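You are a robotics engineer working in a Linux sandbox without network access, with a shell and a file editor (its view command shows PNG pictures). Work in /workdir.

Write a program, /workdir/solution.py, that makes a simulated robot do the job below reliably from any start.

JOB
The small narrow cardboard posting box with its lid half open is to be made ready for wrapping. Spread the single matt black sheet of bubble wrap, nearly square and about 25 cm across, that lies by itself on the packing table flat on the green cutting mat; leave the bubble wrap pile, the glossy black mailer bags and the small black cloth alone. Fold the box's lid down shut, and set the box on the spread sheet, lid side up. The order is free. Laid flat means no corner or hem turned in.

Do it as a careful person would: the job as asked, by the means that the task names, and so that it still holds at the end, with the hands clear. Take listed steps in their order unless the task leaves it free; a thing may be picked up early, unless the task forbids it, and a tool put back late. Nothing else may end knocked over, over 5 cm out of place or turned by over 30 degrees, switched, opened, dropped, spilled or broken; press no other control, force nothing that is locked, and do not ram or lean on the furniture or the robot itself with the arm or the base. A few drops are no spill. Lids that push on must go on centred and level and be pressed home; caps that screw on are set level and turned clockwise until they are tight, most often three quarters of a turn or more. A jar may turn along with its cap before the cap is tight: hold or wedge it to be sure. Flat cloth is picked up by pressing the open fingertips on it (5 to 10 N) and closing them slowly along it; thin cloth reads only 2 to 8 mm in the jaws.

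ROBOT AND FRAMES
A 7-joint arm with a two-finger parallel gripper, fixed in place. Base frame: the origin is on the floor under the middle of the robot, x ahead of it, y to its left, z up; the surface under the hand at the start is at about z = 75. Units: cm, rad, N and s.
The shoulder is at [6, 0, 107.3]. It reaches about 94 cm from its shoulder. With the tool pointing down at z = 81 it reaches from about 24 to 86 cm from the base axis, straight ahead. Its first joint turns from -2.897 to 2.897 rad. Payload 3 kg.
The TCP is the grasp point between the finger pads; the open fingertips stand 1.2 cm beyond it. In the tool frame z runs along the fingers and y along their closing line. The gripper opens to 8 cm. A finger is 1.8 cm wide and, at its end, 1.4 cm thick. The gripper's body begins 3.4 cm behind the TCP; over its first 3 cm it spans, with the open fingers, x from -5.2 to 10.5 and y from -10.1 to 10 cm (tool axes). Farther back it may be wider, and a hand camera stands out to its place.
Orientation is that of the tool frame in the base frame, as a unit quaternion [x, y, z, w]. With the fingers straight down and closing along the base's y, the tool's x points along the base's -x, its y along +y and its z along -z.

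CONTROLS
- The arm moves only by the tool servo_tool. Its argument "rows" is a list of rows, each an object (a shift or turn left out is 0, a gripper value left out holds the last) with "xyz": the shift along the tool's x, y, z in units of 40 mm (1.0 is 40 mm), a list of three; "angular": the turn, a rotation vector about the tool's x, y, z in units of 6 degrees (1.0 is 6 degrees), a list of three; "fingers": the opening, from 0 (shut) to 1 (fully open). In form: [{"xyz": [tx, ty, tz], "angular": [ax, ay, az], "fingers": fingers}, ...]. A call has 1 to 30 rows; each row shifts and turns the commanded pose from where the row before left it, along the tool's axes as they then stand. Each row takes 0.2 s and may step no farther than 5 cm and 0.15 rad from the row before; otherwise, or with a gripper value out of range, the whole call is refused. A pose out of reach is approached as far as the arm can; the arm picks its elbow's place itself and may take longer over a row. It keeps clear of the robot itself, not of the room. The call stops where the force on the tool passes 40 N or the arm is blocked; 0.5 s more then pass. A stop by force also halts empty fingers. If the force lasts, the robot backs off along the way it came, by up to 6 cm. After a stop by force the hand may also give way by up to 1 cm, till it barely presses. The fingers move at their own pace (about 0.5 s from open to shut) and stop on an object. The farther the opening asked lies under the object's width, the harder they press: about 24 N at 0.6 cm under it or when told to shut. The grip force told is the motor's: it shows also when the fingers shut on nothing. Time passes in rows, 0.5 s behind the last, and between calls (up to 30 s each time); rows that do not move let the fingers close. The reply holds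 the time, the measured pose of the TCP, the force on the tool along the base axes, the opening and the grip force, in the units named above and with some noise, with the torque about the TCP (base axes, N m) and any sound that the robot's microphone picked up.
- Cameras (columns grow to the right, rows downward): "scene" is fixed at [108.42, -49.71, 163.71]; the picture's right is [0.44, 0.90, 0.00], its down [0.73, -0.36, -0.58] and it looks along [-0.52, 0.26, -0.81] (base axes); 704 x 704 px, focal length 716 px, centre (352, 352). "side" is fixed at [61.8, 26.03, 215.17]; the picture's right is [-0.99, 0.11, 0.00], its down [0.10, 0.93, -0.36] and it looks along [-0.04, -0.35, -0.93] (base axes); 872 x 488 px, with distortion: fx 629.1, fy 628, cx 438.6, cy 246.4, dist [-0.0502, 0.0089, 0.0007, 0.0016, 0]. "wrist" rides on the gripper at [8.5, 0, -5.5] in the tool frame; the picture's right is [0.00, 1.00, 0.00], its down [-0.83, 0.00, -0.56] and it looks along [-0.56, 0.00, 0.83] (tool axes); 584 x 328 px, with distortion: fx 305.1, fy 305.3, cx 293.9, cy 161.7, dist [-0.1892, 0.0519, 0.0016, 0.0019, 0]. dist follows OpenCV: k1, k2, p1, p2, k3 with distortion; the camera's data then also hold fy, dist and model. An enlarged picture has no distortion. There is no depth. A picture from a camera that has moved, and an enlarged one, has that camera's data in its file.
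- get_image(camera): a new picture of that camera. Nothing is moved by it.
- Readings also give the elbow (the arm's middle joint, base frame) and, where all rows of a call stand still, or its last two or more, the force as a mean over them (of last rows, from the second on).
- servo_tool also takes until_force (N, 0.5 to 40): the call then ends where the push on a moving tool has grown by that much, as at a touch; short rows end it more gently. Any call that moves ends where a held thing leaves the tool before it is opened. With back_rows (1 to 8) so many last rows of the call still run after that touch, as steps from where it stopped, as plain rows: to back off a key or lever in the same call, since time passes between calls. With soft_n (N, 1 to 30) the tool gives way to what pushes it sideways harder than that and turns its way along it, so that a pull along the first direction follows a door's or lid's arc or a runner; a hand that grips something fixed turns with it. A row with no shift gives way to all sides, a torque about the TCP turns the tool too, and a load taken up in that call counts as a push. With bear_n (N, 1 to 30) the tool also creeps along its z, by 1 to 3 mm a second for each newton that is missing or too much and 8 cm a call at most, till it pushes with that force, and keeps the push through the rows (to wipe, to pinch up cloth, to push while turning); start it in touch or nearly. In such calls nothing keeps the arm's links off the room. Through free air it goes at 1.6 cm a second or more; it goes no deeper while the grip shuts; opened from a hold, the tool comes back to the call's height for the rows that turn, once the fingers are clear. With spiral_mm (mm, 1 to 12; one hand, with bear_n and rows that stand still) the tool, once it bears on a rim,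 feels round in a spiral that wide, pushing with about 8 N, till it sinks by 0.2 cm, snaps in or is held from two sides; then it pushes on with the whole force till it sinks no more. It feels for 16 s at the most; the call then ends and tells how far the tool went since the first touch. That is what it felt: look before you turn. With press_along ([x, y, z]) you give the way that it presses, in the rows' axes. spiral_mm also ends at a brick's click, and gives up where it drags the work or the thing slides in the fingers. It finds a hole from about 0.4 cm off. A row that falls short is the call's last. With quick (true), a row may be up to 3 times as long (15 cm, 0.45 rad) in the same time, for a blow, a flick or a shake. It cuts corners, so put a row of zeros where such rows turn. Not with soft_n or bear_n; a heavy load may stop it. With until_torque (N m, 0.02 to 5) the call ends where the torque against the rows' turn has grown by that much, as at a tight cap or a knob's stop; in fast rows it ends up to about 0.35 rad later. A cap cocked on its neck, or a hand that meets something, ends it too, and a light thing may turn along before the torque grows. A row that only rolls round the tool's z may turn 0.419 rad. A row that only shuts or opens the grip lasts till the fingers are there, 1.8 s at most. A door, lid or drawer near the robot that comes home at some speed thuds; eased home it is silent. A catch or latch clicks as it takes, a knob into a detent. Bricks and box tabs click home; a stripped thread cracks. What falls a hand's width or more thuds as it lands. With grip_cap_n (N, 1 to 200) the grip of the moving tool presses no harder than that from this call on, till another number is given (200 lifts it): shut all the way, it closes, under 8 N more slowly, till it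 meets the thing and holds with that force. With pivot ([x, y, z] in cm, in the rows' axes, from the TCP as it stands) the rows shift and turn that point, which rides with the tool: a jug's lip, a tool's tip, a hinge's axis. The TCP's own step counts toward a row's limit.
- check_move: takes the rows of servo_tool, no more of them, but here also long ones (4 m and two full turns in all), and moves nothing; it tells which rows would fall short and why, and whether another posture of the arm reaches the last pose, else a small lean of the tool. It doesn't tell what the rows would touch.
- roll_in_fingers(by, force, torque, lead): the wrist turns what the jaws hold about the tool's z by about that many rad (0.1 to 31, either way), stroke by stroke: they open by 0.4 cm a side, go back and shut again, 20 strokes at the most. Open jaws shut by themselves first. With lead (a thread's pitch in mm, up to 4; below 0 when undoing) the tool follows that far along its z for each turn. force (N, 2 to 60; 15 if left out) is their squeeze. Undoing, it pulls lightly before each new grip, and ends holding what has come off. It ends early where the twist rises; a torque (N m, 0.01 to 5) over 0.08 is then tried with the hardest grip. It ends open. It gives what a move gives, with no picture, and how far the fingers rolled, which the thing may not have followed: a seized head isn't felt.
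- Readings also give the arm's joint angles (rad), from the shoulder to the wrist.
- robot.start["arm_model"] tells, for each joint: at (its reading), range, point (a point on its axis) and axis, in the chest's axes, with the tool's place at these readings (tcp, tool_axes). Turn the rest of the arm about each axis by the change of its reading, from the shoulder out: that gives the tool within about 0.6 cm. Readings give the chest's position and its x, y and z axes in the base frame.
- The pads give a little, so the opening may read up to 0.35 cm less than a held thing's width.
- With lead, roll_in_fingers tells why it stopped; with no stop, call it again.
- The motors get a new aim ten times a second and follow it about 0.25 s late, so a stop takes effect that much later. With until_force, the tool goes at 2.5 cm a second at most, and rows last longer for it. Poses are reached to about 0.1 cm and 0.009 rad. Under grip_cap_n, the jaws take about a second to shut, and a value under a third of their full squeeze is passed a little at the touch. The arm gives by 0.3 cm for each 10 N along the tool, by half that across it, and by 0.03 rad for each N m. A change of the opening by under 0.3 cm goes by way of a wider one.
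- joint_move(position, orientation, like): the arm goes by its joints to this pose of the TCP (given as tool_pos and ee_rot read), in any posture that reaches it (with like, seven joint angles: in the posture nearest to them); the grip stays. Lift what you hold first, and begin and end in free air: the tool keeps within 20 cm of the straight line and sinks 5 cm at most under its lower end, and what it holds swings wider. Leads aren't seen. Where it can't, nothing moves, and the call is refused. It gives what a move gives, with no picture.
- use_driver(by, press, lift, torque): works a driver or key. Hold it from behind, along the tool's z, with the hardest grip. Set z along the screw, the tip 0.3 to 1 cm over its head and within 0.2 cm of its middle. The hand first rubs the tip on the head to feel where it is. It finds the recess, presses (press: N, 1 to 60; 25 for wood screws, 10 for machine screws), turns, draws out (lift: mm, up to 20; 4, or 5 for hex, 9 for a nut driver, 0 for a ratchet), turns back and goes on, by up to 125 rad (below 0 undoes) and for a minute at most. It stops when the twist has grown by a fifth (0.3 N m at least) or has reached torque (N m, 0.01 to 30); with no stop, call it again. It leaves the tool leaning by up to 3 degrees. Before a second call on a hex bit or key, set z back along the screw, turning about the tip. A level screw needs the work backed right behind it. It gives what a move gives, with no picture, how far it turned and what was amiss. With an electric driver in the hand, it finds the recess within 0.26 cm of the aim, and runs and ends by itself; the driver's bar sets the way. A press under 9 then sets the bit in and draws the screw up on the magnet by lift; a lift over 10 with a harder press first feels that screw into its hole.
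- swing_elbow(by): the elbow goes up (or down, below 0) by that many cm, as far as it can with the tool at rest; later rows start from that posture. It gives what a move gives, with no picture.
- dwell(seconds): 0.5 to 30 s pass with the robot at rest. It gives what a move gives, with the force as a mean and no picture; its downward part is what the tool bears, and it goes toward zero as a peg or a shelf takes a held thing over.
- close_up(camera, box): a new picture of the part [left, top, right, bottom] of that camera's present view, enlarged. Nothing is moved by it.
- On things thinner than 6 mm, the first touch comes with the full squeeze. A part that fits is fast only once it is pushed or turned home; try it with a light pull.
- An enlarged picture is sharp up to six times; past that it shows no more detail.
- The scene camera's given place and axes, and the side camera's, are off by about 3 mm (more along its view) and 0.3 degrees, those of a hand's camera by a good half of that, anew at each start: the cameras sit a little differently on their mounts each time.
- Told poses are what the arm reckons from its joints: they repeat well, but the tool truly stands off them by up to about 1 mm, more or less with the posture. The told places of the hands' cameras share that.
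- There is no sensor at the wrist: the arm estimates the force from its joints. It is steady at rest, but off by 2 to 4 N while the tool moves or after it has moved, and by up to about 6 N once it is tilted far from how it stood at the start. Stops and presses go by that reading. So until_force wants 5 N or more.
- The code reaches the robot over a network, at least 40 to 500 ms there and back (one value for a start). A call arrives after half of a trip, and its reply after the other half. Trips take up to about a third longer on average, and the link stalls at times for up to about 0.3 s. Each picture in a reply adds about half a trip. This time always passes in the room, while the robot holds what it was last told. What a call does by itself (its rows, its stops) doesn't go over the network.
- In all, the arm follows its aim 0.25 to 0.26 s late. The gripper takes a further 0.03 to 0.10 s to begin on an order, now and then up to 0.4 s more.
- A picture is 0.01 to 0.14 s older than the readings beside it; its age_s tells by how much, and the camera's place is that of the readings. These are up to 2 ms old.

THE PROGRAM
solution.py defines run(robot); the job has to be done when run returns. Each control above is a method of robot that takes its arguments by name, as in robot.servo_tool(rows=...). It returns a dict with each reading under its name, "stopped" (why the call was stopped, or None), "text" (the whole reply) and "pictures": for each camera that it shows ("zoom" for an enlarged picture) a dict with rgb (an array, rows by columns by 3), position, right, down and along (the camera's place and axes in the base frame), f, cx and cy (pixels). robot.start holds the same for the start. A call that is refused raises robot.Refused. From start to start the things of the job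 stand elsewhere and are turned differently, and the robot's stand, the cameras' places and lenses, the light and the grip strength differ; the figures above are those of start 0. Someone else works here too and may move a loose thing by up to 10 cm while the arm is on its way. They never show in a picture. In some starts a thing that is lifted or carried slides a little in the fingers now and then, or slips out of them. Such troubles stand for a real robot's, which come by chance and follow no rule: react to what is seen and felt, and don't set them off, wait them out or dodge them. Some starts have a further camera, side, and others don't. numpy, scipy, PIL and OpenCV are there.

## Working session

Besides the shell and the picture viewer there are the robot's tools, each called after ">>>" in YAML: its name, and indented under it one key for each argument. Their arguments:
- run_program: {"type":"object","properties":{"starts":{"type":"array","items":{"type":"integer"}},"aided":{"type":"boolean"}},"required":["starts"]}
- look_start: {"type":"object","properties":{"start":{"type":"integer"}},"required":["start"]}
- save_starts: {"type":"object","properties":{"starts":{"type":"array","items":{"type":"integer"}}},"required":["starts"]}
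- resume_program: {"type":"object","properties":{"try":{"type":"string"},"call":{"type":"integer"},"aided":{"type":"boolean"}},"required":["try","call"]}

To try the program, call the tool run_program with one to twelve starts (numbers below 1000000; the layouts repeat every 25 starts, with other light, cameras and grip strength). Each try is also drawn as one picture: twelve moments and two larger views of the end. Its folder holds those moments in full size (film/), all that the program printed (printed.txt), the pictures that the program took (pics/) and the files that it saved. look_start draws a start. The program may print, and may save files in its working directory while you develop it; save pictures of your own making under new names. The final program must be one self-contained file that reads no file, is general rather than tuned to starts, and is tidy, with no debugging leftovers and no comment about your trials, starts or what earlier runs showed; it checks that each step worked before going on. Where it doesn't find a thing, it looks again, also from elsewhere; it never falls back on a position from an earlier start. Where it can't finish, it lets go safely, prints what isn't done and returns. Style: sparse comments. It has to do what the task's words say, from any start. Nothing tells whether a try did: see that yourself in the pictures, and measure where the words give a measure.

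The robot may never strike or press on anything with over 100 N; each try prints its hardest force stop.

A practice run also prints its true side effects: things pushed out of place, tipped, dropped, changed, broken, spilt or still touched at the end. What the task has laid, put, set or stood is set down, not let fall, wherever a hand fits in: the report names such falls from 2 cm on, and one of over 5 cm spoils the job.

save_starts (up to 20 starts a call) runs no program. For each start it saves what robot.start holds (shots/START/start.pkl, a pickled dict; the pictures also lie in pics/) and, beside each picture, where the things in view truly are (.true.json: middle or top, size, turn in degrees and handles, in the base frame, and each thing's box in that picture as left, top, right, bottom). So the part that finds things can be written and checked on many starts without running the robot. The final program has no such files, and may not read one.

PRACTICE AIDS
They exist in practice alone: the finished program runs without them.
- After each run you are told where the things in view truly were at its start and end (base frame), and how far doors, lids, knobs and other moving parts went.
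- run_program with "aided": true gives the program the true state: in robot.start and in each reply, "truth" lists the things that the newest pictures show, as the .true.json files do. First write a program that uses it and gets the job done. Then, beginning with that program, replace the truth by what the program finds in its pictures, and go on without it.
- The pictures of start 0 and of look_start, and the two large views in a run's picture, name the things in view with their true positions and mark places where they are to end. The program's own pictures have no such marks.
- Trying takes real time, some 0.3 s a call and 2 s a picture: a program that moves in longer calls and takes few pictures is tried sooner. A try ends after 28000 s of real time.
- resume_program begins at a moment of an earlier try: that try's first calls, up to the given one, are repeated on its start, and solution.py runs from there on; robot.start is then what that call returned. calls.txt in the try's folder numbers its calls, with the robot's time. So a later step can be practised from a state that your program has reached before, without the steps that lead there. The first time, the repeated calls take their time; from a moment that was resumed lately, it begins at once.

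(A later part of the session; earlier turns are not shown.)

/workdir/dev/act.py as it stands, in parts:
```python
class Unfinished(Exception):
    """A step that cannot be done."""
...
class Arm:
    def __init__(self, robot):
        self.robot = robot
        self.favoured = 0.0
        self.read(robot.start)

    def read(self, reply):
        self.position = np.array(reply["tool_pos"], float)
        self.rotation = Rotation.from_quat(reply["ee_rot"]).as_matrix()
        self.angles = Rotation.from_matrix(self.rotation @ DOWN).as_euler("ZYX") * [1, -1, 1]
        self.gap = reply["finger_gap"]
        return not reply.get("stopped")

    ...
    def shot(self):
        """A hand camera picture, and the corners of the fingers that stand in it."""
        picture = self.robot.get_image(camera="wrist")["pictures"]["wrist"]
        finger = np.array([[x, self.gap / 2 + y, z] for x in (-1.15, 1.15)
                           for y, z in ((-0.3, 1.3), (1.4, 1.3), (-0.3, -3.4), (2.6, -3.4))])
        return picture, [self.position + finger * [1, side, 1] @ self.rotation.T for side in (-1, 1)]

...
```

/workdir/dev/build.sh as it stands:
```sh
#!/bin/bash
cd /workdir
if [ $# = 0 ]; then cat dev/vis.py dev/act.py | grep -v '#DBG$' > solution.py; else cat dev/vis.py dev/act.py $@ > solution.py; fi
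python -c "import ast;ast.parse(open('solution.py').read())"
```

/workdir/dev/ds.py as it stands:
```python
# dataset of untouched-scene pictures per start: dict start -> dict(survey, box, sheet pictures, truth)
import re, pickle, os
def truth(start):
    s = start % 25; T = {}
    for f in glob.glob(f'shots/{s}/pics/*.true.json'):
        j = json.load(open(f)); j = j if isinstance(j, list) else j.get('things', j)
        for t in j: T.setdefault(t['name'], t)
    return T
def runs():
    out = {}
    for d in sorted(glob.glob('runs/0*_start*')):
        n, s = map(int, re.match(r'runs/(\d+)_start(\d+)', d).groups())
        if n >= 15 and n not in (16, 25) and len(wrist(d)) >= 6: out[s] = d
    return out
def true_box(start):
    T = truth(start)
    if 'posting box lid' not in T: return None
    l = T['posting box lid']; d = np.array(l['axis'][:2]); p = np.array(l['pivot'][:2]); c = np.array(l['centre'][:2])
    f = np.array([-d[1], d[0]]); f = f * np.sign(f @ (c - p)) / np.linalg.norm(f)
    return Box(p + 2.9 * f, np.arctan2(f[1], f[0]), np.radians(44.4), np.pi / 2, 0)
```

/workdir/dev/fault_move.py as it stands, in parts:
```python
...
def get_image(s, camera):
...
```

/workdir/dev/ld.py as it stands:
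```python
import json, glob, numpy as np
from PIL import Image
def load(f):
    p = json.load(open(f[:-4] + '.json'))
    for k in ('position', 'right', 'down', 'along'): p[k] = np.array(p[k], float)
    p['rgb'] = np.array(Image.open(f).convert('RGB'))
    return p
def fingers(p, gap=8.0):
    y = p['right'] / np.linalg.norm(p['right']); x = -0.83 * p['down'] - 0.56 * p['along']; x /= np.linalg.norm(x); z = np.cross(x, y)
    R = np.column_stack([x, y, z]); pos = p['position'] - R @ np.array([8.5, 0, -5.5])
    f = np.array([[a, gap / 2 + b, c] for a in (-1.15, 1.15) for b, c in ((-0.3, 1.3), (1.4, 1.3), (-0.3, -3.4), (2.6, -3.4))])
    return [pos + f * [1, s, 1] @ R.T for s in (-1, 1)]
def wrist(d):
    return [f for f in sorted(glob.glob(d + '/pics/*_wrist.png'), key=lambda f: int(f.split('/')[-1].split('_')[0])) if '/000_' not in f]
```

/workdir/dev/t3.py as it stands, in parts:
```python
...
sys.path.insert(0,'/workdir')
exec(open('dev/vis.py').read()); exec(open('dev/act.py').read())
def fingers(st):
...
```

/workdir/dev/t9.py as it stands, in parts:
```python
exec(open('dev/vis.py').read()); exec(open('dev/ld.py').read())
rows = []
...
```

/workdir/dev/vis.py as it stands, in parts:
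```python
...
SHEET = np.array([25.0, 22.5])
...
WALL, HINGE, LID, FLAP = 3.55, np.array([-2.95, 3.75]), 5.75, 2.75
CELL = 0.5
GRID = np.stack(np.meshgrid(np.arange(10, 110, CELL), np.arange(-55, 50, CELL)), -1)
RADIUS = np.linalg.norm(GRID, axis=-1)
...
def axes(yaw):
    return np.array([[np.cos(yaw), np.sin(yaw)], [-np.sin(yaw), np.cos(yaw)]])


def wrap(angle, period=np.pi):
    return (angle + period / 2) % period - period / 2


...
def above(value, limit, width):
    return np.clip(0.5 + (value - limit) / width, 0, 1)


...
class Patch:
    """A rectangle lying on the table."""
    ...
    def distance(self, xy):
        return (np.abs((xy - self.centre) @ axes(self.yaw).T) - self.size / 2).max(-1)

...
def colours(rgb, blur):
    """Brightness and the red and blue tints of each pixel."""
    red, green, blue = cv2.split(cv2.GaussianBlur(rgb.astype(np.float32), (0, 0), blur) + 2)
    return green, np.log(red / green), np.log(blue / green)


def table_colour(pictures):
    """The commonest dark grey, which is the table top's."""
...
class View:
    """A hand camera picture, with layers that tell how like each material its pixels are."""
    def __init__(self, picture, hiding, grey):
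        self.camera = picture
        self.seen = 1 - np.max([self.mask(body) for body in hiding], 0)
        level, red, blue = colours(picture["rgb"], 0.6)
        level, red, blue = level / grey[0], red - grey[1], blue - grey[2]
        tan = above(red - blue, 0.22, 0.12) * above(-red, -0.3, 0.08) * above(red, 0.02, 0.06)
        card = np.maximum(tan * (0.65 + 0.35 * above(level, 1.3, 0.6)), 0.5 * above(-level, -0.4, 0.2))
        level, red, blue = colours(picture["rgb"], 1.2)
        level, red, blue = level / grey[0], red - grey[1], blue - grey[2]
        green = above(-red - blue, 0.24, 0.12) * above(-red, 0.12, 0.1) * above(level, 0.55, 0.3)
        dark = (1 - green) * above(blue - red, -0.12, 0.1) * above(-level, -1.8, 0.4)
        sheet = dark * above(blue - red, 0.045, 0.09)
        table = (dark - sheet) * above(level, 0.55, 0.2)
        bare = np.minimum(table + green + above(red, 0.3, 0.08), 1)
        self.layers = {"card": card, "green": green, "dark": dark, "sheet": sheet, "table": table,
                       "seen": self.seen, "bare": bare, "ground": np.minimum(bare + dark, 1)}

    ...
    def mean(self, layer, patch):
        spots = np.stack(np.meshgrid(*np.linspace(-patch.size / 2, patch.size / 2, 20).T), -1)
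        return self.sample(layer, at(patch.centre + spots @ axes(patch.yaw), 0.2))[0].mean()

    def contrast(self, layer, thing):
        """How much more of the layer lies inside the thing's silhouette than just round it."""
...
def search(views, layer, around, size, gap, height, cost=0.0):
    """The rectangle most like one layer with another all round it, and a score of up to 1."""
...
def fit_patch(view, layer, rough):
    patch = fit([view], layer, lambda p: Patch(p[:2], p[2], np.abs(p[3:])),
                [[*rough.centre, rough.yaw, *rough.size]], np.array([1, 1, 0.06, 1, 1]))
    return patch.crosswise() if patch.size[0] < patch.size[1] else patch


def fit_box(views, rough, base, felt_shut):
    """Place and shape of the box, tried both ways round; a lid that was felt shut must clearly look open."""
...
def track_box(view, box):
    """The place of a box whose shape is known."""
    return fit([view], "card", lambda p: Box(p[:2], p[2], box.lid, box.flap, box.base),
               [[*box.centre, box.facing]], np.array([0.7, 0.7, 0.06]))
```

```bash
cd /workdir && cp dev/vis.py dev/vis_v3.py && cp dev/act.py dev/act_v3.py && python - <<'E'
s=open('dev/vis.py').read()
old=s[s.index('        level, red, blue = colours(picture["rgb"], 0.6)'):s.index('        table = (dark - sheet)')]
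new='''        level, red, blue = colours(picture["rgb"], 0.6)
        # Highlights lose their colour.
        pale = above(level, 170, 50)
        level, red, blue = level / grey[0], red - grey[1], blue - grey[2]
        tan = above(red - blue, 0.22 - 0.15 * pale, 0.12) * above(-red, -0.3, 0.08) * above(red, 0.02 - 0.12 * pale, 0.06)
        card = np.maximum(tan * (0.65 + 0.35 * above(level, 1.3, 0.6)), 0.5 * above(-level, -0.4, 0.2))
        level, red, blue = colours(picture["rgb"], 1.2)
        level, red, blue = level / grey[0], red - grey[1], blue - grey[2]
        green = above(-red - blue, 0.24, 0.12) * above(-red, 0.12, 0.1) * above(level, 0.55, 0.3)
        dark = (1 - green) * above(blue - red, -0.12, 0.1) * above(-level, -1.8, 0.4)
        sheet = dark * above(-red - 0.8 * blue, 0.025, 0.045)
'''
open('dev/vis.py','w').write(s.replace(old,new))
s=open('dev/act.py').read()
s=s.replace('''        self.favoured = 0.0
''','''        self.favoured, self.shots = 0.0, 0
''').replace('''        picture = self.robot.get_image(camera="wrist")["pictures"]["wrist"]
''','''        self.shots += 1
        if self.shots > MOST_SHOTS:
            raise Unfinished("the work makes no headway")
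        picture = self.robot.get_image(camera="wrist")["pictures"]["wrist"]
''')
open('dev/act.py','w').write(s)
s=open('dev/vis.py').read()
s=s.replace('CELL = 0.5\n','MOST_SHOTS = 120\nCELL = 0.5\n')
open('dev/vis.py','w').write(s)
E
for d in runs/027_start*; do echo $d $(ls $d/pics/*_wrist.png | wc -l) $(wc -l < $d/calls.txt); done; for d in runs/022_start* runs/026_start*; do echo $d $(ls $d/pics/*_wrist.png | wc -l); done
cat > dev/ev.py <<'E'
# offline check of the perception on the untouched scene of every run: python dev/ev.py visfile [starts]
import sys, multiprocessing as mp
exec(open(sys.argv[1]).read()); exec(open('dev/ld.py').read()); exec(open('dev/ds.py').read())
cv2.setNumThreads(1)
def true_sheet(s):
    t = truth(s).get('bubble wrap sheet')
    if not t: return None
    k = np.array(t['own_corners'])[:, :2]; a = k[0] - k[1] + k[3] - k[2]; b = k[0] - k[3] + k[1] - k[2]
    e = a if np.linalg.norm(a) > np.linalg.norm(b) else b
    return Patch(k.mean(0), wrap(np.arctan2(e[1], e[0])), SHEET)
def one(item):
    s, d = item
    fs = wrist(d)[:30]; P = [load(f) for f in fs]
    grey = table_colour(P[:2]); ov = [View(p, fingers(p), grey) for p in P[:2]]
    tb, ts = true_box(s), true_sheet(s)
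    rs, ss = search(ov, "sheet", "bare", SHEET - 1, 1, 0.2)
    rb, sb = search([ov[1]], "card", "ground", np.array([15, 5]), 2.5, 3.5)
    rm, sm = search([ov[1]], "green", "ground", SHEET, 0, 0.2); mat = fit_patch(ov[1], "green", rm)
    yaw = wrap(mat.yaw); left = axes(yaw)[1]
    borders = {side: Patch(mat.centre + side * left * (mat.size[1] / 2 + 10), yaw, np.array([40, 20])) for side in (-1, 1)}
    g = {k: ov[1].mean("ground", b) for k, b in borders.items()}
    clutter = borders[-1].corners()
    e = lambda a, b: np.linalg.norm(a.centre - b.centre) if b else -1
    line = '%4d lvl %3d | sheet %.2f e%.1f | box %.2f e%.1f | mat %.2f %s %s g %.2f %.2f' % (s, grey[0], ss, e(rs, ts), sb, e(rb, tb), sm, mat.centre.round(1), mat.size.round(1), g[-1], g[1])
    h = [p['position'][2] - 75 for p in P]
    if len(P) > 5 and abs(h[2] - 24) < 1 and abs(h[3] - 30) < 1 and abs(h[4] - 30) < 1:
        V = [View(p, fingers(p) + [clutter], grey) for p in P[2:5]]
        r, st = search([V[0]], "card", "ground", np.array([15, 5]), 2.5, 3.5)
        b = fit_box(V, r, 0.2 * (mat.distance(r.centre) < 0), False)
        c = min(v.contrast('card', track_box(v, b)) for v in V)
        line += ' | top %.2f e%.2f %.1f lid %.0f flap %.0f c %.2f' % (st, e(b, tb), np.degrees(wrap(b.facing - tb.facing, 2 * np.pi)) if tb else 0, np.degrees(b.lid), np.degrees(b.flap), c)
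        if h[5] < 23:
            v = View(P[5], fingers(P[5]), grey); n = track_box(v, b)
            line += ' hov %.2f e%.2f' % (v.contrast('card', n), e(n, b))
    for p in P:
        if 35 < p['position'][2] - 75 < 43 and ts and p['position'][0] < 40:
            v = View(p, fingers(p), grey); r, sc = search([v], "sheet", "bare", SHEET - 1, 1, 0.2); f = fit_patch(v, 'sheet', r)
            corners = Patch(f.centre, f.yaw, f.size - 4).corners()[:, :2]
            line += ' | over %.2f e%.2f %.1f %s fill %.2f' % (sc, e(f, ts), np.degrees(wrap(f.yaw - ts.yaw)), f.size.round(1), min(v.mean("dark", Patch(xy, f.yaw, np.array([2, 2]))) for xy in corners))
            break
    for p in P:
        if abs(p['position'][2] - 96) < 0.5 and ts and p['position'][0] < 40:
            f = fit_patch(View(p, fingers(p), grey), 'sheet', ts); line += ' low e%.2f %.1f' % (e(f, ts), np.degrees(wrap(f.yaw - ts.yaw))); break
    return line
if __name__ == '__main__':
    R = runs(); keep = [int(a) for a in sys.argv[2:]]
    with mp.Pool(2) as pool:
        for l in pool.imap(one, [(s, d) for s, d in sorted(R.items()) if not keep or s in keep]): print(l, flush=True)
E
time python dev/ev.py dev/vis.py 70 73 68 69 71 72
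```

```text
runs/027_start68 37 119
runs/027_start69 28 88
runs/027_start70 17 44
runs/027_start71 28 88
runs/027_start72 29 97
runs/027_start73 1263 2588
runs/027_start74 29 96
runs/027_start75 29 96
runs/027_start77 38 108
runs/027_start79 29 96
runs/027_start84 29 96
runs/027_start92 29 96
runs/022_start1 31
runs/022_start17 44
runs/022_start5 31
runs/022_start6 56
runs/026_start10 39
runs/026_start16 36
runs/026_start8 34
  68 lvl  56 | sheet 0.80 e0.7 | box 0.98 e1.4 | mat 0.78 [ 75.6 -22.8] [39.2 23. ] g 0.08 0.82 | top 0.97 e0.24 0.3 lid 45 flap 91 c 0.87 hov 0.97 e0.07 | over 0.83 e0.28 0.3 [25.1 22.6] fill 1.00 low e0.20 0.1
  69 lvl  61 | sheet 0.81 e0.7 | box 0.95 e0.3 | mat 0.83 [ 75.4 -22.6] [39.1 23.1] g 0.11 0.82 | top 0.96 e0.03 -0.0 lid 44 flap 93 c 0.83 hov 0.87 e0.49 | over 0.87 e0.07 -0.2 [25.1 22.5] fill 1.00 low e0.07 -0.2
  70 lvl  50 | sheet 0.92 e0.7 | box 0.98 e0.2 | mat 0.89 [ 75.9 -22.8] [39.4 23.3] g 0.09 0.87 | top 0.95 e0.02 0.0 lid 46 flap 87 c 0.84 hov 0.83 e0.11
  71 lvl  66 | sheet 0.88 e0.5 | box 0.98 e0.5 | mat 0.82 [ 75.5 -27.9] [39.6 23.5] g 0.12 0.81 | top 0.97 e0.45 -0.2 lid 47 flap 88 c 0.88 hov 0.85 e0.15 | over 0.89 e0.24 0.3 [25.3 22.7] fill 1.00 low e0.10 0.1
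  72 lvl  52 | sheet 0.91 e0.5 | box 0.96 e1.2 | mat 0.86 [ 75.6 -22.6] [39.1 23.2] g 0.10 0.83 | top 0.97 e0.09 -0.1 lid 45 flap 89 c 0.88 hov 0.97 e0.14 | over 0.96 e0.11 0.2 [25.1 22.6] fill 1.00 low e0.03 0.1
  73 lvl  71 | sheet 0.89 e0.5 | box 0.99 e0.4 | mat 0.89 [ 75.6 -17.5] [38.9 23. ] g 0.05 0.71 | top 0.96 e0.25 -0.1 lid 43 flap 92 c 0.72 hov 0.94 e0.28
real	0m11.342s
user	0m20.851s
sys	0m0.444s
```

```bash
cd /workdir && dev/build.sh dev/shim.py
```

```text
(no output)
```

>>> run_program:
  starts: [38,104,194,129,171,122,39,127]
  aided: true

```text
start 38: the program ran to its end; ended at 237 s after 124 calls; force stops 0; side effects: none; picture: runs/033_start38/film.png
truly, at the start (base frame, cm): bubble wrap sheet middle [41.0, 16.0, 75.2], its own corners [[53.7, 27.0, 75.2], [28.7, 27.5, 75.2], [28.3, 5.0, 75.2], [53.3, 4.5, 75.2]], 100% lying open; cutting mat top [77.0, -17.0, 75.2], turned -180.0 degrees; posting box lid middle [67.9, 3.2, 80.7], turned to 45.6 degrees (shut 90.0, open 0.0); posting box middle [67.0, 3.1, 75.1], turned -171.0 degrees; lid ear middle [65.6, 10.9, 79.4], turned to 90.0 degrees (shut 0.0, open 90.0); corner tab middle [64.3, 10.9, 76.9], turned to 90.0 degrees (shut 0.0, open 90.0); box near end wall middle [65.7, 11.4, 76.6], turned to 90.0 degrees (shut 0.0, open 90.0); tuck flap middle [65.1, 2.8, 81.7], turned to 90.0 degrees (shut 0.0, open 105.0); box front wall middle [64.1, 2.6, 76.8], turned to 90.0 degrees (shut 0.0, open 90.0)
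truly, at the end (base frame, cm): bubble wrap sheet middle [75.9, -16.9, 75.4], its own corners [[88.4, -5.7, 75.4], [63.4, -5.7, 75.4], [63.6, -27.9, 75.4], [88.4, -28.2, 75.4]], 100% lying open; cutting mat top [77.0, -17.0, 75.2], turned 180.0 degrees; posting box lid middle [75.7, -17.2, 79.3], turned to 90.0 degrees (shut 90.0, open 0.0); posting box middle [75.7, -17.2, 75.7], turned -179.0 degrees; tuck flap middle [73.3, -17.2, 78.0], turned to 104.9 degrees (shut 0.0, open 105.0); box front wall middle [72.7, -17.2, 77.4], turned to 90.0 degrees (shut 0.0, open 90.0); box back wall middle [78.6, -17.1, 77.6], turned to 90.0 degrees (shut 0.0, open 90.0); box far end wall middle [75.8, -25.6, 77.2], turned to 90.0 degrees (shut 0.0, open 90.0); cutting mat middle [73.5, -20.9, 75.1], turned 180.0 degrees; grey rectangular glasses middle [73.1, -31.8, 76.8], turned -180.0 degrees; right stock box flap middle [64.0, -41.7, 84.1], turned to -3.0 degrees (shut 90.0, open 0.0); right temple arm middle [73.7, -32.3, 76.3], turned to 87.7 degrees (shut 88.0, open 0.0); left temple arm middle [72.7, -32.3, 75.7], turned to 85.0 degrees (shut 85.0, open 0.0); narrow black sunglasses middle [73.1, -36.0, 76.8], turned -180.0 degrees; brown rectangular glasses middle [55.8, -31.8, 76.8], turned -180.0 degrees; third stock box flap middle [80.4, -42.1, 83.6], turned to 2.0 degrees (shut 90.0, open 0.0)
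truly, parts that move: posting box lid turns from 90 (shut) to 0 (open) degrees: 45.6 at the start, 45.6 to 90 on the way, 90 at the end; lid ear turns from 0 (shut) to 90 (open) degrees: 90 at the start, 90 to 90 on the way, 90 at the end; corner tab turns from 0 (shut) to 90 (open) degrees: 90 at the start, 90 to 90 on the way, 90 at the end; box near end wall turns from 0 (shut) to 90 (open) degrees: 90 at the start, 3 to 90 on the way, 90 at the end; tuck flap turns from 0 (shut) to 105 (open) degrees: 90 at the start, 90 to 105 on the way, 104.9 at the end; box front wall turns from 0 (shut) to 90 (open) degrees: 90 at the start, 0 to 90 on the way, 90 at the end; lid ear turns from 0 (shut) to 90 (open) degrees: 90 at the start, 90 to 90 on the way, 90 at the end; corner tab turns from 0 (shut) to 90 (open) degrees: 90 at the start, 90 to 90 on the way, 90 at the end

start 104: the program ran to its end; ended at 163 s after 96 calls; force stops 0; side effects: none; picture: runs/033_start104/film.png
truly, at the start (base frame, cm): bubble wrap sheet middle [41.0, 16.0, 75.2], its own corners [[53.7, 27.0, 75.2], [28.7, 27.5, 75.2], [28.3, 5.0, 75.2], [53.3, 4.5, 75.2]], 100% lying open; cutting mat top [77.0, -17.0, 75.2], turned -180.0 degrees; posting box lid middle [76.6, 8.2, 80.7], turned to 45.6 degrees (shut 90.0, open 0.0); posting box middle [76.2, 7.3, 75.1], turned -119.0 degrees; lid ear middle [69.2, 11.1, 79.4], turned to 90.0 degrees (shut 0.0, open 90.0); box near end wall middle [68.8, 11.4, 76.6], turned to 90.0 degrees (shut 0.0, open 90.0); corner tab middle [68.4, 10.1, 76.9], turned to 90.0 degrees (shut 0.0, open 90.0)
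truly, at the end (base frame, cm): bubble wrap sheet middle [75.7, -16.7, 75.4], its own corners [[88.3, -5.5, 75.4], [63.3, -5.4, 75.4], [63.2, -27.9, 75.4], [88.2, -28.0, 75.4]], 100% lying open; cutting mat top [77.0, -17.0, 75.2], turned 180.0 degrees; posting box lid middle [76.2, -17.2, 79.3], turned to 90.0 degrees (shut 90.0, open 0.0); tuck flap middle [73.7, -17.2, 78.1], turned to 105.0 degrees (shut 0.0, open 105.0); box front wall middle [73.1, -17.2, 77.5], turned to 90.0 degrees (shut 0.0, open 90.0); box back wall middle [79.0, -17.1, 77.5], turned to 90.0 degrees (shut 0.0, open 90.0); box far end wall middle [76.1, -25.6, 77.2], turned to 90.0 degrees (shut 0.0, open 90.0); cutting mat middle [73.5, -20.9, 75.1], turned 180.0 degrees; grey rectangular glasses middle [73.1, -31.8, 76.8], turned -180.0 degrees; right stock box flap middle [64.1, -41.7, 84.1], turned to -3.0 degrees (shut 90.0, open 0.0); right temple arm middle [73.7, -32.3, 76.3], turned to 87.7 degrees (shut 88.0, open 0.0); left temple arm middle [72.7, -32.3, 75.7], turned to 85.0 degrees (shut 85.0, open 0.0); narrow black sunglasses middle [73.1, -36.0, 76.8], turned -180.0 degrees; brown rectangular glasses middle [55.8, -31.8, 76.8], turned -180.0 degrees; third stock box flap middle [80.4, -42.1, 83.6], turned to 2.0 degrees (shut 90.0, open 0.0); right temple arm middle [73.7, -36.5, 76.3], turned to 87.7 degrees (shut 88.0, open 0.0)
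truly, parts that move: posting box lid turns from 90 (shut) to 0 (open) degrees: 45.6 at the start, 45.6 to 90 on the way, 90 at the end; lid ear turns from 0 (shut) to 90 (open) degrees: 90 at the start, 90 to 90 on the way, 90 at the end; box near end wall turns from 0 (shut) to 90 (open) degrees: 90 at the start, 90 to 90 on the way, 90 at the end; corner tab turns from 0 (shut) to 90 (open) degrees: 90 at the start, 90 to 90 on the way, 90 at the end; tuck flap turns from 0 (shut) to 105 (open) degrees: 90 at the start, 90 to 105 on the way, 105 at the end; lid ear turns from 0 (shut) to 90 (open) degrees: 90 at the start, 90 to 90 on the way, 90 at the end; box front wall turns from 0 (shut) to 90 (open) degrees: 90 at the start, 90 to 90 on the way, 90 at the end; lid ear turns from 0 (shut) to 90 (open) degrees: 90 at the start, 90 to 90 on the way, 90 at the end

start 194: the program ran to its end; ended at 193 s after 96 calls; force stops 0; side effects: none; picture: runs/033_start194/film.png
truly, at the start (base frame, cm): bubble wrap sheet middle [41.0, 11.0, 75.2], its own corners [[53.7, 22.0, 75.2], [28.7, 22.5, 75.2], [28.3, 0.0, 75.2], [53.3, -0.5, 75.2]], 100% lying open; cutting mat top [77.0, -22.0, 75.2], turned -180.0 degrees; posting box lid middle [72.1, -0.3, 80.7], turned to 45.6 degrees (shut 90.0, open 0.0); posting box middle [71.2, -0.7, 75.1], turned -151.0 degrees; tuck flap middle [69.5, -1.7, 81.7], turned to 90.0 degrees (shut 0.0, open 105.0); lid ear middle [67.3, 6.2, 79.4], turned to 90.0 degrees (shut 0.0, open 90.0); corner tab middle [66.1, 5.8, 76.9], turned to 90.0 degrees (shut 0.0, open 90.0); box near end wall middle [67.2, 6.6, 76.6], turned to 90.0 degrees (shut 0.0, open 90.0); corner tab middle [68.5, 7.1,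 76.9], turned to 90.0 degrees (shut 0.0, open 90.0); box front wall middle [68.7, -2.1, 76.8], turned to 90.0 degrees (shut 0.0, open 90.0); box back wall middle [73.8, 0.7, 76.9], turned to 90.0 degrees (shut 0.0, open 90.0); lid ear middle [75.0, -7.7, 79.4], turned to 90.0 degrees (shut 0.0, open 90.0); corner tab middle [74.0, -8.5, 76.9], turned to 90.0 degrees (shut 0.0, open 90.0); box far end wall middle [75.3, -8.1, 76.6], turned to 90.0 degrees (shut 0.0, open 90.0); corner tab middle [76.4, -7.2, 76.9], turned to 90.0 degrees (shut 0.0, open 90.0); clear plastic bag middle [51.3, -21.1, 75.3], its own corners [[54.8, -10.5, 75.5], [45.7, -11.4, 75.1], [47.8, -32.3, 75.1], [57.0, -31.4, 75.5]], 100% lying open
truly, at the end (base frame, cm): bubble wrap sheet middle [76.3, -22.1, 75.4], its own corners [[88.8, -10.9, 75.4], [63.8, -10.9, 75.4], [63.8, -33.4, 75.4], [88.8, -33.4, 75.4]], 100% lying open; cutting mat top [77.0, -22.0, 75.2], turned -180.0 degrees; posting box lid middle [76.6, -21.4, 79.3], turned to 90.0 degrees (shut 90.0, open 0.0); posting box middle [76.5, -21.4, 75.7], turned -179.0 degrees; tuck flap middle [74.1, -21.4, 78.1], turned to 104.9 degrees (shut 0.0, open 105.0); box front wall middle [73.5, -21.5, 77.4], turned to 90.0 degrees (shut 0.0, open 90.0); box back wall middle [79.4, -21.4, 77.5], turned to 90.0 degrees (shut 0.0, open 90.0); box far end wall middle [76.6, -29.8, 77.3], turned to 90.0 degrees (shut 0.0, open 90.0); cutting mat middle [73.5, -25.9, 75.1], turned -180.0 degrees; grey rectangular glasses middle [73.1, -36.8, 76.8], turned -180.0 degrees; right stock box flap middle [64.1, -46.7, 84.1], turned to -3.0 degrees (shut 90.0, open 0.0); right temple arm middle [73.7, -37.3, 76.3], turned to 87.7 degrees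 (shut 88.0, open 0.0); left temple arm middle [72.7, -37.3, 75.7], turned to 85.0 degrees (shut 85.0, open 0.0); narrow black sunglasses middle [73.1, -41.0, 76.8], turned -180.0 degrees; brown rectangular glasses middle [55.8, -36.8, 76.8], turned -180.0 degrees; third stock box flap middle [80.4, -47.1, 83.6], turned to 2.0 degrees (shut 90.0, open 0.0)
truly, parts that move: posting box lid turns from 90 (shut) to 0 (open) degrees: 45.6 at the start, 45.6 to 90 on the way, 90 at the end; tuck flap turns from 0 (shut) to 105 (open) degrees: 90 at the start, 90 to 105 on the way, 104.9 at the end; lid ear turns from 0 (shut) to 90 (open) degrees: 90 at the start, 90 to 90 on the way, 90 at the end; corner tab turns from 0 (shut) to 90 (open) degrees: 90 at the start, 90 to 90 on the way, 90 at the end; box near end wall turns from 0 (shut) to 90 (open) degrees: 90 at the start, 90 to 90 on the way, 90 at the end; corner tab turns from 0 (shut) to 90 (open) degrees: 90 at the start, 90 to 90 on the way, 90 at the end; box front wall turns from 0 (shut) to 90 (open) degrees: 90 at the start, 90 to 90 on the way, 90 at the end; box back wall turns from 0 (shut) to 90 (open) degrees: 90 at the start, 73.6 to 90 on the way, 90 at the end

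start 129: the program ran to its end; ended at 164 s after 88 calls; force stops 0; side effects: none; picture: runs/033_start129/film.png
truly, at the start (base frame, cm): bubble wrap sheet middle [41.0, 16.0, 75.2], its own corners [[53.7, 27.0, 75.2], [28.7, 27.5, 75.2], [28.3, 5.0, 75.2], [53.3, 4.5, 75.2]], 100% lying open; cutting mat top [77.0, -17.0, 75.2], turned 180.0 degrees; posting box lid middle [76.6, 8.1, 80.7], turned to 45.6 degrees (shut 90.0, open 0.0); posting box middle [76.2, 7.3, 75.1], turned -119.0 degrees; bubble wrap pile middle [26.2, -45.7, 75.1], turned 180.0 degrees; black mailer bag middle [29.7, -16.0, 77.0], its own corners [[39.4, -1.9, 77.0], [25.2, 0.6, 77.1], [19.8, -30.9, 77.0], [34.0, -33.4, 77.1]], 100% lying open; black mailer bag middle [29.7, -15.6, 76.7], its own corners [[38.8, -1.0, 76.7], [24.4, 0.7, 76.7], [20.6, -31.0, 76.7], [34.9, -32.8, 76.8]], 100% lying open; black mailer pile middle [35.5, -16.0, 75.8], turned 173.0 degrees; clear plastic bag middle [48.2, -20.1, 76.1], its own corners [[47.5, -9.0, 76.1], [39.5, -13.2, 76.5], [49.1, -31.7, 76.1], [57.2, -27.5, 76.2]], 100% lying open; pink square glasses middle [55.8, -36.6, 76.8], turned -180.0 degrees; brown rectangular glasses middle [55.8, -31.8, 76.8], turned -180.0 degrees; smoky oval glasses middle [55.7, -41.5, 76.7], turned -180.0 degrees; left temple arm middle [55.4, -37.4, 75.6], turned to 85.0 degrees (shut 85.0, open 0.0); left temple arm middle [55.4, -32.3, 75.7], turned to 85.0 degrees (shut 85.0, open 0.0); right temple arm middle [56.4, -37.3, 76.2], turned to 87.7 degrees (shut 88.0, open 0.0); right temple arm middle [56.4, -32.3, 76.3], turned to 87.7 degrees (shut 88.0, open 0.0)
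truly, at the end (base frame, cm): bubble wrap sheet middle [75.5, -17.0, 75.4], its own corners [[87.6, -5.4, 75.4], [62.6, -6.2, 75.4], [63.3, -28.7, 75.4], [88.3, -27.9, 75.4]], 100% lying open; cutting mat top [77.0, -17.0, 75.2], turned 180.0 degrees; posting box lid middle [75.4, -17.3, 79.3], turned to 90.0 degrees (shut 90.0, open 0.0); posting box middle [75.3, -17.3, 75.7], turned -179.0 degrees; tuck flap middle [72.9, -17.4, 78.0], turned to 104.7 degrees (shut 0.0, open 105.0); box front wall middle [72.4, -17.4, 77.4], turned to 90.0 degrees (shut 0.0, open 90.0); box back wall middle [78.3, -17.3, 77.6], turned to 90.0 degrees (shut 0.0, open 90.0); box far end wall middle [75.5, -25.7, 77.2], turned to 90.0 degrees (shut 0.0, open 90.0); cutting mat middle [73.5, -20.9, 75.1], turned 180.0 degrees; grey rectangular glasses middle [73.1, -31.8, 76.8], turned -180.0 degrees; right stock box flap middle [64.0, -41.7, 84.1], turned to -3.0 degrees (shut 90.0, open 0.0); right temple arm middle [73.7, -32.3, 76.3], turned to 87.7 degrees (shut 88.0, open 0.0); left temple arm middle [72.7, -32.3, 75.7], turned to 85.0 degrees (shut 85.0, open 0.0); narrow black sunglasses middle [73.1, -36.0, 76.8], turned -180.0 degrees; brown rectangular glasses middle [55.8, -31.8, 76.8], turned -180.0 degrees; third stock box flap middle [80.3, -42.1, 83.6], turned to 2.0 degrees (shut 90.0, open 0.0)
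truly, parts that move: posting box lid turns from 90 (shut) to 0 (open) degrees: 45.6 at the start, 45.6 to 90 on the way, 90 at the end; left temple arm turns from 85 (shut) to 0 (open) degrees: 85 at the start, 85 to 85 on the way, 85 at the end; left temple arm turns from 85 (shut) to 0 (open) degrees: 85 at the start, 85 to 85 on the way, 85 at the end; right temple arm turns from 88 (shut) to 0 (open) degrees: 87.7 at the start, 87.7 to 87.7 on the way, 87.7 at the end; right temple arm turns from 88 (shut) to 0 (open) degrees: 87.7 at the start, 87.7 to 87.7 on the way, 87.7 at the end; tuck flap turns from 0 (shut) to 105 (open) degrees: 90 at the start, 90 to 105 on the way, 104.7 at the end; lid ear turns from 0 (shut) to 90 (open) degrees: 90 at the start, 90 to 90 on the way, 90 at the end; box front wall turns from 0 (shut) to 90 (open) degrees: 90 at the start, 90 to 90 on the way, 90 at the end

start 171: the program ran to its end; ended at 190 s after 96 calls; force stops 0; side effects: none; picture: runs/033_start171/film.png
truly, at the start (base frame, cm): bubble wrap sheet middle [41.0, 6.0, 75.2], its own corners [[53.7, 17.0, 75.2], [28.7, 17.5, 75.2], [28.3, -5.0, 75.2], [53.3, -5.5, 75.2]], 100% lying open; cutting mat top [77.0, -27.0, 75.2], turned -180.0 degrees; posting box lid middle [67.8, -6.0, 80.7], turned to 45.6 degrees (shut 90.0, open 0.0); posting box middle [66.9, -5.9, 75.1], turned 175.0 degrees; tuck flap middle [64.9, -5.8, 81.7], turned to 90.0 degrees (shut 0.0, open 105.0); lid ear middle [67.4, 2.0, 79.4], turned to 90.0 degrees (shut 0.0, open 90.0); box near end wall middle [67.6, 2.4, 76.6], turned to 90.0 degrees (shut 0.0, open 90.0); box front wall middle [63.9, -5.7, 76.8], turned to 90.0 degrees (shut 0.0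, open 90.0)
truly, at the end (base frame, cm): bubble wrap sheet middle [75.7, -26.6, 75.4], its own corners [[88.2, -15.3, 75.4], [63.2, -15.4, 75.4], [63.3, -37.9, 75.4], [88.3, -37.8, 75.4]], 100% lying open; cutting mat top [77.0, -27.0, 75.2], turned 180.0 degrees; posting box lid middle [75.6, -26.8, 79.3], turned to 90.0 degrees (shut 90.0, open 0.0); posting box middle [75.6, -26.8, 75.7], turned -180.0 degrees; tuck flap middle [73.2, -26.8, 78.0], turned to 104.9 degrees (shut 0.0, open 105.0); box front wall middle [72.6, -26.8, 77.4], turned to 90.0 degrees (shut 0.0, open 90.0); box back wall middle [78.5, -26.7, 77.6], turned to 90.0 degrees (shut 0.0, open 90.0); box far end wall middle [75.6, -35.2, 77.2], turned to 90.0 degrees (shut 0.0, open 90.0); cutting mat middle [73.5, -30.9, 75.1], turned 180.0 degrees; grey rectangular glasses middle [73.1, -41.8, 76.8], turned -180.0 degrees; right stock box flap middle [64.1, -51.7, 84.1], turned to -3.0 degrees (shut 90.0, open 0.0); right temple arm middle [73.7, -42.3, 76.3], turned to 87.7 degrees (shut 88.0, open 0.0); left temple arm middle [72.7, -42.3, 75.7], turned to 85.0 degrees (shut 85.0, open 0.0); narrow black sunglasses middle [73.1, -46.0, 76.8], turned -180.0 degrees; brown rectangular glasses middle [55.8, -41.8, 76.8], turned -180.0 degrees; third stock box flap middle [80.4, -52.1, 83.6], turned to 2.0 degrees (shut 90.0, open 0.0)
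truly, parts that move: posting box lid turns from 90 (shut) to 0 (open) degrees: 45.6 at the start, 45.6 to 90 on the way, 90 at the end; tuck flap turns from 0 (shut) to 105 (open) degrees: 90 at the start, 90 to 105 on the way, 104.9 at the end; lid ear turns from 0 (shut) to 90 (open) degrees: 90 at the start, 90 to 90 on the way, 90 at the end; box near end wall turns from 0 (shut) to 90 (open) degrees: 90 at the start, 90 to 90 on the way, 90 at the end; box front wall turns from 0 (shut) to 90 (open) degrees: 90 at the start, 0 to 90 on the way, 90 at the end; box back wall turns from 0 (shut) to 90 (open) degrees: 90 at the start, 71 to 90 on the way, 90 at the end; corner tab turns from 0 (shut) to 90 (open) degrees: 90 at the start, 90 to 90 on the way, 90 at the end; box far end wall turns from 0 (shut) to 90 (open) degrees: 90 at the start, 90 to 90 on the way, 90 at the end

start 122: the program ran to its end; ended at 214 s after 128 calls; force stops 0; side effects: mat was pushed out of place; box c was pushed out of place; box d was pushed out of place; bag was pushed out of place; bag was pushed out of place; picture: runs/033_start122/film.png
truly, at the start (base frame, cm): bubble wrap sheet middle [41.0, 11.0, 75.2], its own corners [[53.7, 22.0, 75.2], [28.7, 22.5, 75.2], [28.3, 0.0, 75.2], [53.3, -0.5, 75.2]], 100% lying open; cutting mat top [77.0, -22.0, 75.2], turned 180.0 degrees; posting box lid middle [61.5, -1.9, 80.7], turned to 45.6 degrees (shut 90.0, open 0.0); posting box middle [62.0, -2.7, 75.1], turned -54.0 degrees; tuck flap middle [63.2, -4.3, 81.7], turned to 90.0 degrees (shut 0.0, open 105.0); lid ear middle [55.7, -7.4, 79.4], turned to 90.0 degrees (shut 0.0, open 90.0); corner tab middle [54.6, -6.4, 76.9], turned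 to 90.0 degrees (shut 0.0, open 90.0); corner tab middle [56.2, -8.6, 76.9], turned to 90.0 degrees (shut 0.0, open 90.0); box near end wall middle [55.2, -7.6, 76.6], turned to 90.0 degrees (shut 0.0, open 90.0); box back wall middle [60.3, -0.3, 76.9], turned to 90.0 degrees (shut 0.0, open 90.0); lid ear middle [68.5, 1.9, 79.4], turned to 90.0 degrees (shut 0.0, open 90.0); box front wall middle [63.7, -5.1, 76.8], turned to 90.0 degrees (shut 0.0, open 90.0); corner tab middle [67.8, 3.2, 76.9], turned to 90.0 degrees (shut 0.0, open 90.0); corner tab middle [69.4, 1.0, 76.9], turned to 90.0 degrees (shut 0.0, open 90.0); box far end wall middle [68.8, 2.2, 76.6], turned to 90.0 degrees (shut 0.0, open 90.0); clear plastic bag middle [51.3, -21.1, 75.3], its own corners [[54.8, -10.5, 75.5], [45.7, -11.4, 75.1], [47.8, -32.3, 75.1], [57.0, -31.4, 75.5]], 100% lying open
truly, at the end (base frame, cm): bubble wrap sheet middle [75.4, -29.1, 77.8], its own corners [[85.6, -16.3, 75.2], [62.5, -24.3, 75.6], [63.6, -39.5, 75.5], [88.5, -38.5, 75.4]], 85% lying open; cutting mat top [75.6, -33.2, 75.2], turned -171.0 degrees; posting box lid middle [67.8, -14.3, 78.7], turned to 90.0 degrees (shut 90.0, open 0.0); posting box middle [67.7, -14.3, 75.1], turned -139.0 degrees
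truly, parts that move: posting box lid turns from 90 (shut) to 0 (open) degrees: 45.6 at the start, 45.6 to 90 on the way, 90 at the end; tuck flap turns from 0 (shut) to 105 (open) degrees: 90 at the start, 90 to 105 on the way, 105 at the end; lid ear turns from 0 (shut) to 90 (open) degrees: 90 at the start, 90 to 90 on the way, 90 at the end; corner tab turns from 0 (shut) to 90 (open) degrees: 90 at the start, 90 to 90 on the way, 90 at the end; corner tab turns from 0 (shut) to 90 (open) degrees: 90 at the start, 90 to 90 on the way, 90 at the end; box near end wall turns from 0 (shut) to 90 (open) degrees: 90 at the start, 90 to 90 on the way, 90 at the end; box back wall turns from 0 (shut) to 90 (open) degrees: 90 at the start, 81.9 to 90 on the way, 90 at the end; lid ear turns from 0 (shut) to 90 (open) degrees: 90 at the start, 90 to 90 on the way, 90 at the end
Stopped: the posting box was not found
Not done: the sheet is not spread on the mat
Not done: the box is not on the sheet

start 39: the program ran to its end; ended at 184 s after 96 calls; force stops 0; side effects: none; picture: runs/033_start39/film.png
truly, at the start (base frame, cm): bubble wrap sheet middle [41.0, 11.0, 75.2], its own corners [[53.7, 22.0, 75.2], [28.7, 22.5, 75.2], [28.3, 0.0, 75.2], [53.3, -0.5, 75.2]], 100% lying open; cutting mat top [77.0, -22.0, 75.2], turned -180.0 degrees; posting box lid middle [68.3, -0.1, 80.7], turned to 45.6 degrees (shut 90.0, open 0.0); posting box middle [67.5, -0.7, 75.1], turned -142.0 degrees; clear plastic bag middle [48.5, -21.3, 75.8], its own corners [[50.9, -10.3, 75.9], [42.0, -12.3, 76.2], [46.2, -32.7, 75.3], [55.2, -30.9, 75.9]], 100% lying open; clear plastic bag middle [48.7, -21.5, 75.5], its own corners [[49.2, -10.4, 75.4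], [40.8, -13.8, 76.4], [48.2, -33.2, 75.3], [56.8, -30.0, 75.9]], 100% lying open; clear plastic bag middle [48.2, -25.0, 76.1], its own corners [[47.5, -13.9, 76.1], [39.5, -18.2, 76.5], [49.1, -36.7, 76.1], [57.2, -32.5, 76.2]], 100% lying open; clear plastic bag middle [51.3, -21.1, 75.3], its own corners [[54.8, -10.5, 75.5], [45.7, -11.4, 75.1], [47.8, -32.3, 75.1], [57.0, -31.4, 75.5]], 100% lying open; black mailer pile middle [35.5, -21.0, 75.8], turned 173.0 degrees; black mailer bag middle [29.7, -21.0, 77.0], its own corners [[39.4, -6.8, 77.0], [25.2, -4.4, 77.1], [19.8, -35.9, 77.0], [34.1, -38.4, 77.1]], 100% lying open; black mailer bag middle [29.7, -20.6, 76.7], its own corners [[38.8, -6.0, 76.7], [24.4, -4.3, 76.7], [20.6, -36.0, 76.7], [35.0, -37.8, 76.8]], 100% lying open; tuck flap middle [66.0, -1.9, 81.7], turned to 90.0 degrees (shut 0.0, open 105.0); brown rectangular glasses middle [55.8, -36.8, 76.8], turned -180.0 degrees; right temple arm middle [56.4, -37.3, 76.3], turned to 87.7 degrees (shut 88.0, open 0.0); left temple arm middle [55.4, -37.3, 75.7], turned to 85.0 degrees (shut 85.0, open 0.0); box front wall middle [65.2, -2.5, 76.8], turned to 90.0 degrees (shut 0.0, open 90.0)
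truly, at the end (base frame, cm): bubble wrap sheet middle [76.0, -22.1, 75.4], its own corners [[88.5, -10.9, 75.4], [63.5, -10.9, 75.4], [63.4, -33.3, 75.4], [88.4, -33.4, 75.4]], 100% lying open; cutting mat top [77.0, -22.0, 75.2], turned 180.0 degrees; posting box lid middle [75.9, -22.2, 79.3], turned to 90.0 degrees (shut 90.0, open 0.0); tuck flap middle [73.4, -22.2, 78.0], turned to 105.0 degrees (shut 0.0, open 105.0); box front wall middle [72.8, -22.2, 77.4], turned to 90.0 degrees (shut 0.0, open 90.0); box back wall middle [78.7, -22.2, 77.6], turned to 90.0 degrees (shut 0.0, open 90.0); box far end wall middle [75.8, -30.6, 77.2], turned to 90.0 degrees (shut 0.0, open 90.0); cutting mat middle [73.5, -25.9, 75.1], turned 180.0 degrees; grey rectangular glasses middle [73.1, -36.8, 76.8], turned -180.0 degrees; right stock box flap middle [64.1, -46.7, 84.1], turned to -3.0 degrees (shut 90.0, open 0.0); right temple arm middle [73.7, -37.3, 76.3], turned to 87.7 degrees (shut 88.0, open 0.0); left temple arm middle [72.7, -37.3, 75.7], turned to 85.0 degrees (shut 85.0, open 0.0); narrow black sunglasses middle [73.1, -41.0, 76.8], turned -180.0 degrees; brown rectangular glasses middle [55.8, -36.8, 76.8], turned -180.0 degrees; third stock box flap middle [80.4, -47.1, 83.6], turned to 2.0 degrees (shut 90.0, open 0.0); right temple arm middle [73.7, -41.5, 76.3], turned to 87.7 degrees (shut 88.0, open 0.0)
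truly, parts that move: posting box lid turns from 90 (shut) to 0 (open) degrees: 45.6 at the start, 45.6 to 90 on the way, 90 at the end; tuck flap turns from 0 (shut) to 105 (open) degrees: 90 at the start, 90 to 105 on the way, 105 at the end; right temple arm turns from 88 (shut) to 0 (open) degrees: 87.7 at the start, 87.6 to 87.7 on the way, 87.7 at the end; left temple arm turns from 85 (shut) to 0 (open) degrees: 85 at the start, 85 to 85 on the way, 85 at the end; box front wall turns from 0 (shut) to 90 (open) degrees: 90 at the start, 90 to 90 on the way, 90 at the end; lid ear turns from 0 (shut) to 90 (open) degrees: 90 at the start, 90 to 90 on the way, 90 at the end; box near end wall turns from 0 (shut) to 90 (open) degrees: 90 at the start, 90 to 90 on the way, 90 at the end; corner tab turns from 0 (shut) to 90 (open) degrees: 90 at the start, 90 to 90 on the way, 90 at the end

start 127: the program ran to its end; ended at 191 s after 96 calls; force stops 0; side effects: none; picture: runs/033_start127/film.png
truly, at the start (base frame, cm): bubble wrap sheet middle [41.0, 16.0, 75.2], its own corners [[53.7, 27.0, 75.2], [28.7, 27.5, 75.2], [28.3, 5.0, 75.2], [53.3, 4.5, 75.2]], 100% lying open; cutting mat top [77.0, -17.0, 75.2], turned 180.0 degrees; posting box lid middle [70.1, 3.0, 80.7], turned to 45.6 degrees (shut 90.0, open 0.0); posting box middle [70.3, 2.1, 75.1], turned -76.0 degrees; lid ear middle [62.7, 0.1, 79.4], turned to 90.0 degrees (shut 0.0, open 90.0); black mailer bag middle [29.7, -16.0, 77.0], its own corners [[39.4, -1.9, 77.0], [25.2, 0.6, 77.1], [19.8, -30.9, 77.0], [34.0, -33.4, 77.1]], 100% lying open; black mailer bag middle [29.7, -15.6, 76.7], its own corners [[38.8, -1.0, 76.7], [24.4, 0.7, 76.7], [20.6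, -31.0, 76.7], [34.9, -32.8, 76.8]], 100% lying open; clear plastic bag middle [48.5, -16.3, 75.8], its own corners [[50.9, -5.4, 75.9], [42.0, -7.3, 76.2], [46.2, -27.8, 75.3], [55.2, -25.9, 75.9]], 100% lying open; black mailer pile middle [35.5, -16.0, 75.8], turned 173.0 degrees; clear plastic bag middle [48.7, -16.6, 75.5], its own corners [[49.2, -5.4, 75.4], [40.8, -8.8, 76.4], [48.2, -28.2, 75.3], [56.7, -25.0, 75.9]], 100% lying open; corner tab middle [62.1, 1.5, 76.9], turned to 90.0 degrees (shut 0.0, open 90.0); clear plastic bag middle [51.3, -16.1, 75.3], its own corners [[54.8, -5.5, 75.5], [45.7, -6.4, 75.1], [47.8, -27.3, 75.1], [57.0, -26.4, 75.5]], 100% lying open; box near end wall middle [62.2, 0.1, 76.6], turned to 90.0 degrees (shut 0.0, open 90.0); corner tab middle [62.7, -1.2, 76.9], turned to 90.0 degrees (shut 0.0, open 90.0); clear plastic bag middle [48.2, -20.1, 76.1], its own corners [[47.5, -9.0, 76.1], [39.5, -13.2, 76.5], [49.1, -31.7, 76.1], [57.2, -27.5, 76.2]], 100% lying open; tuck flap middle [70.8, 0.1, 81.7], turned to 90.0 degrees (shut 0.0, open 105.0)
truly, at the end (base frame, cm): bubble wrap sheet middle [75.7, -16.9, 75.4], its own corners [[88.3, -5.7, 75.4], [63.3, -5.7, 75.4], [63.2, -28.2, 75.4], [88.2, -28.2, 75.4]], 100% lying open; cutting mat top [77.0, -17.0, 75.2], turned 180.0 degrees; posting box lid middle [75.8, -17.0, 79.3], turned to 90.0 degrees (shut 90.0, open 0.0); posting box middle [75.8, -17.0, 75.7], turned 180.0 degrees; tuck flap middle [73.4, -16.9, 78.0], turned to 104.9 degrees (shut 0.0, open 105.0); box front wall middle [72.8, -16.9, 77.4], turned to 90.0 degrees (shut 0.0, open 90.0); box back wall middle [78.7, -17.0, 77.6], turned to 90.0 degrees (shut 0.0, open 90.0); box far end wall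 middle [75.7, -25.4, 77.2], turned to 90.0 degrees (shut 0.0, open 90.0); cutting mat middle [73.5, -20.9, 75.1], turned 180.0 degrees; grey rectangular glasses middle [73.1, -31.8, 76.8], turned -180.0 degrees; right stock box flap middle [64.0, -41.7, 84.1], turned to -3.0 degrees (shut 90.0, open 0.0); right temple arm middle [73.7, -32.3, 76.3], turned to 87.7 degrees (shut 88.0, open 0.0); left temple arm middle [72.7, -32.3, 75.7], turned to 85.0 degrees (shut 85.0, open 0.0); narrow black sunglasses middle [73.1, -36.0, 76.8], turned -180.0 degrees; brown rectangular glasses middle [55.8, -31.8, 76.8], turned -180.0 degrees; third stock box flap middle [80.3, -42.1, 83.6], turned to 2.0 degrees (shut 90.0, open 0.0)
truly, parts that move: posting box lid turns from 90 (shut) to 0 (open) degrees: 45.6 at the start, 45.6 to 90 on the way, 90 at the end; lid ear turns from 0 (shut) to 90 (open) degrees: 90 at the start, 90 to 90 on the way, 90 at the end; corner tab turns from 0 (shut) to 90 (open) degrees: 90 at the start, 90 to 90 on the way, 90 at the end; box near end wall turns from 0 (shut) to 90 (open) degrees: 90 at the start, 90 to 90 on the way, 90 at the end; corner tab turns from 0 (shut) to 90 (open) degrees: 90 at the start, 90 to 90 on the way, 90 at the end; tuck flap turns from 0 (shut) to 105 (open) degrees: 90 at the start, 90 to 105 on the way, 104.9 at the end; lid ear turns from 0 (shut) to 90 (open) degrees: 90 at the start, 90 to 90 on the way, 90 at the end; box front wall turns from 0 (shut) to 90 (open) degrees: 90 at the start, 90 to 90 on the way, 90 at the end
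```

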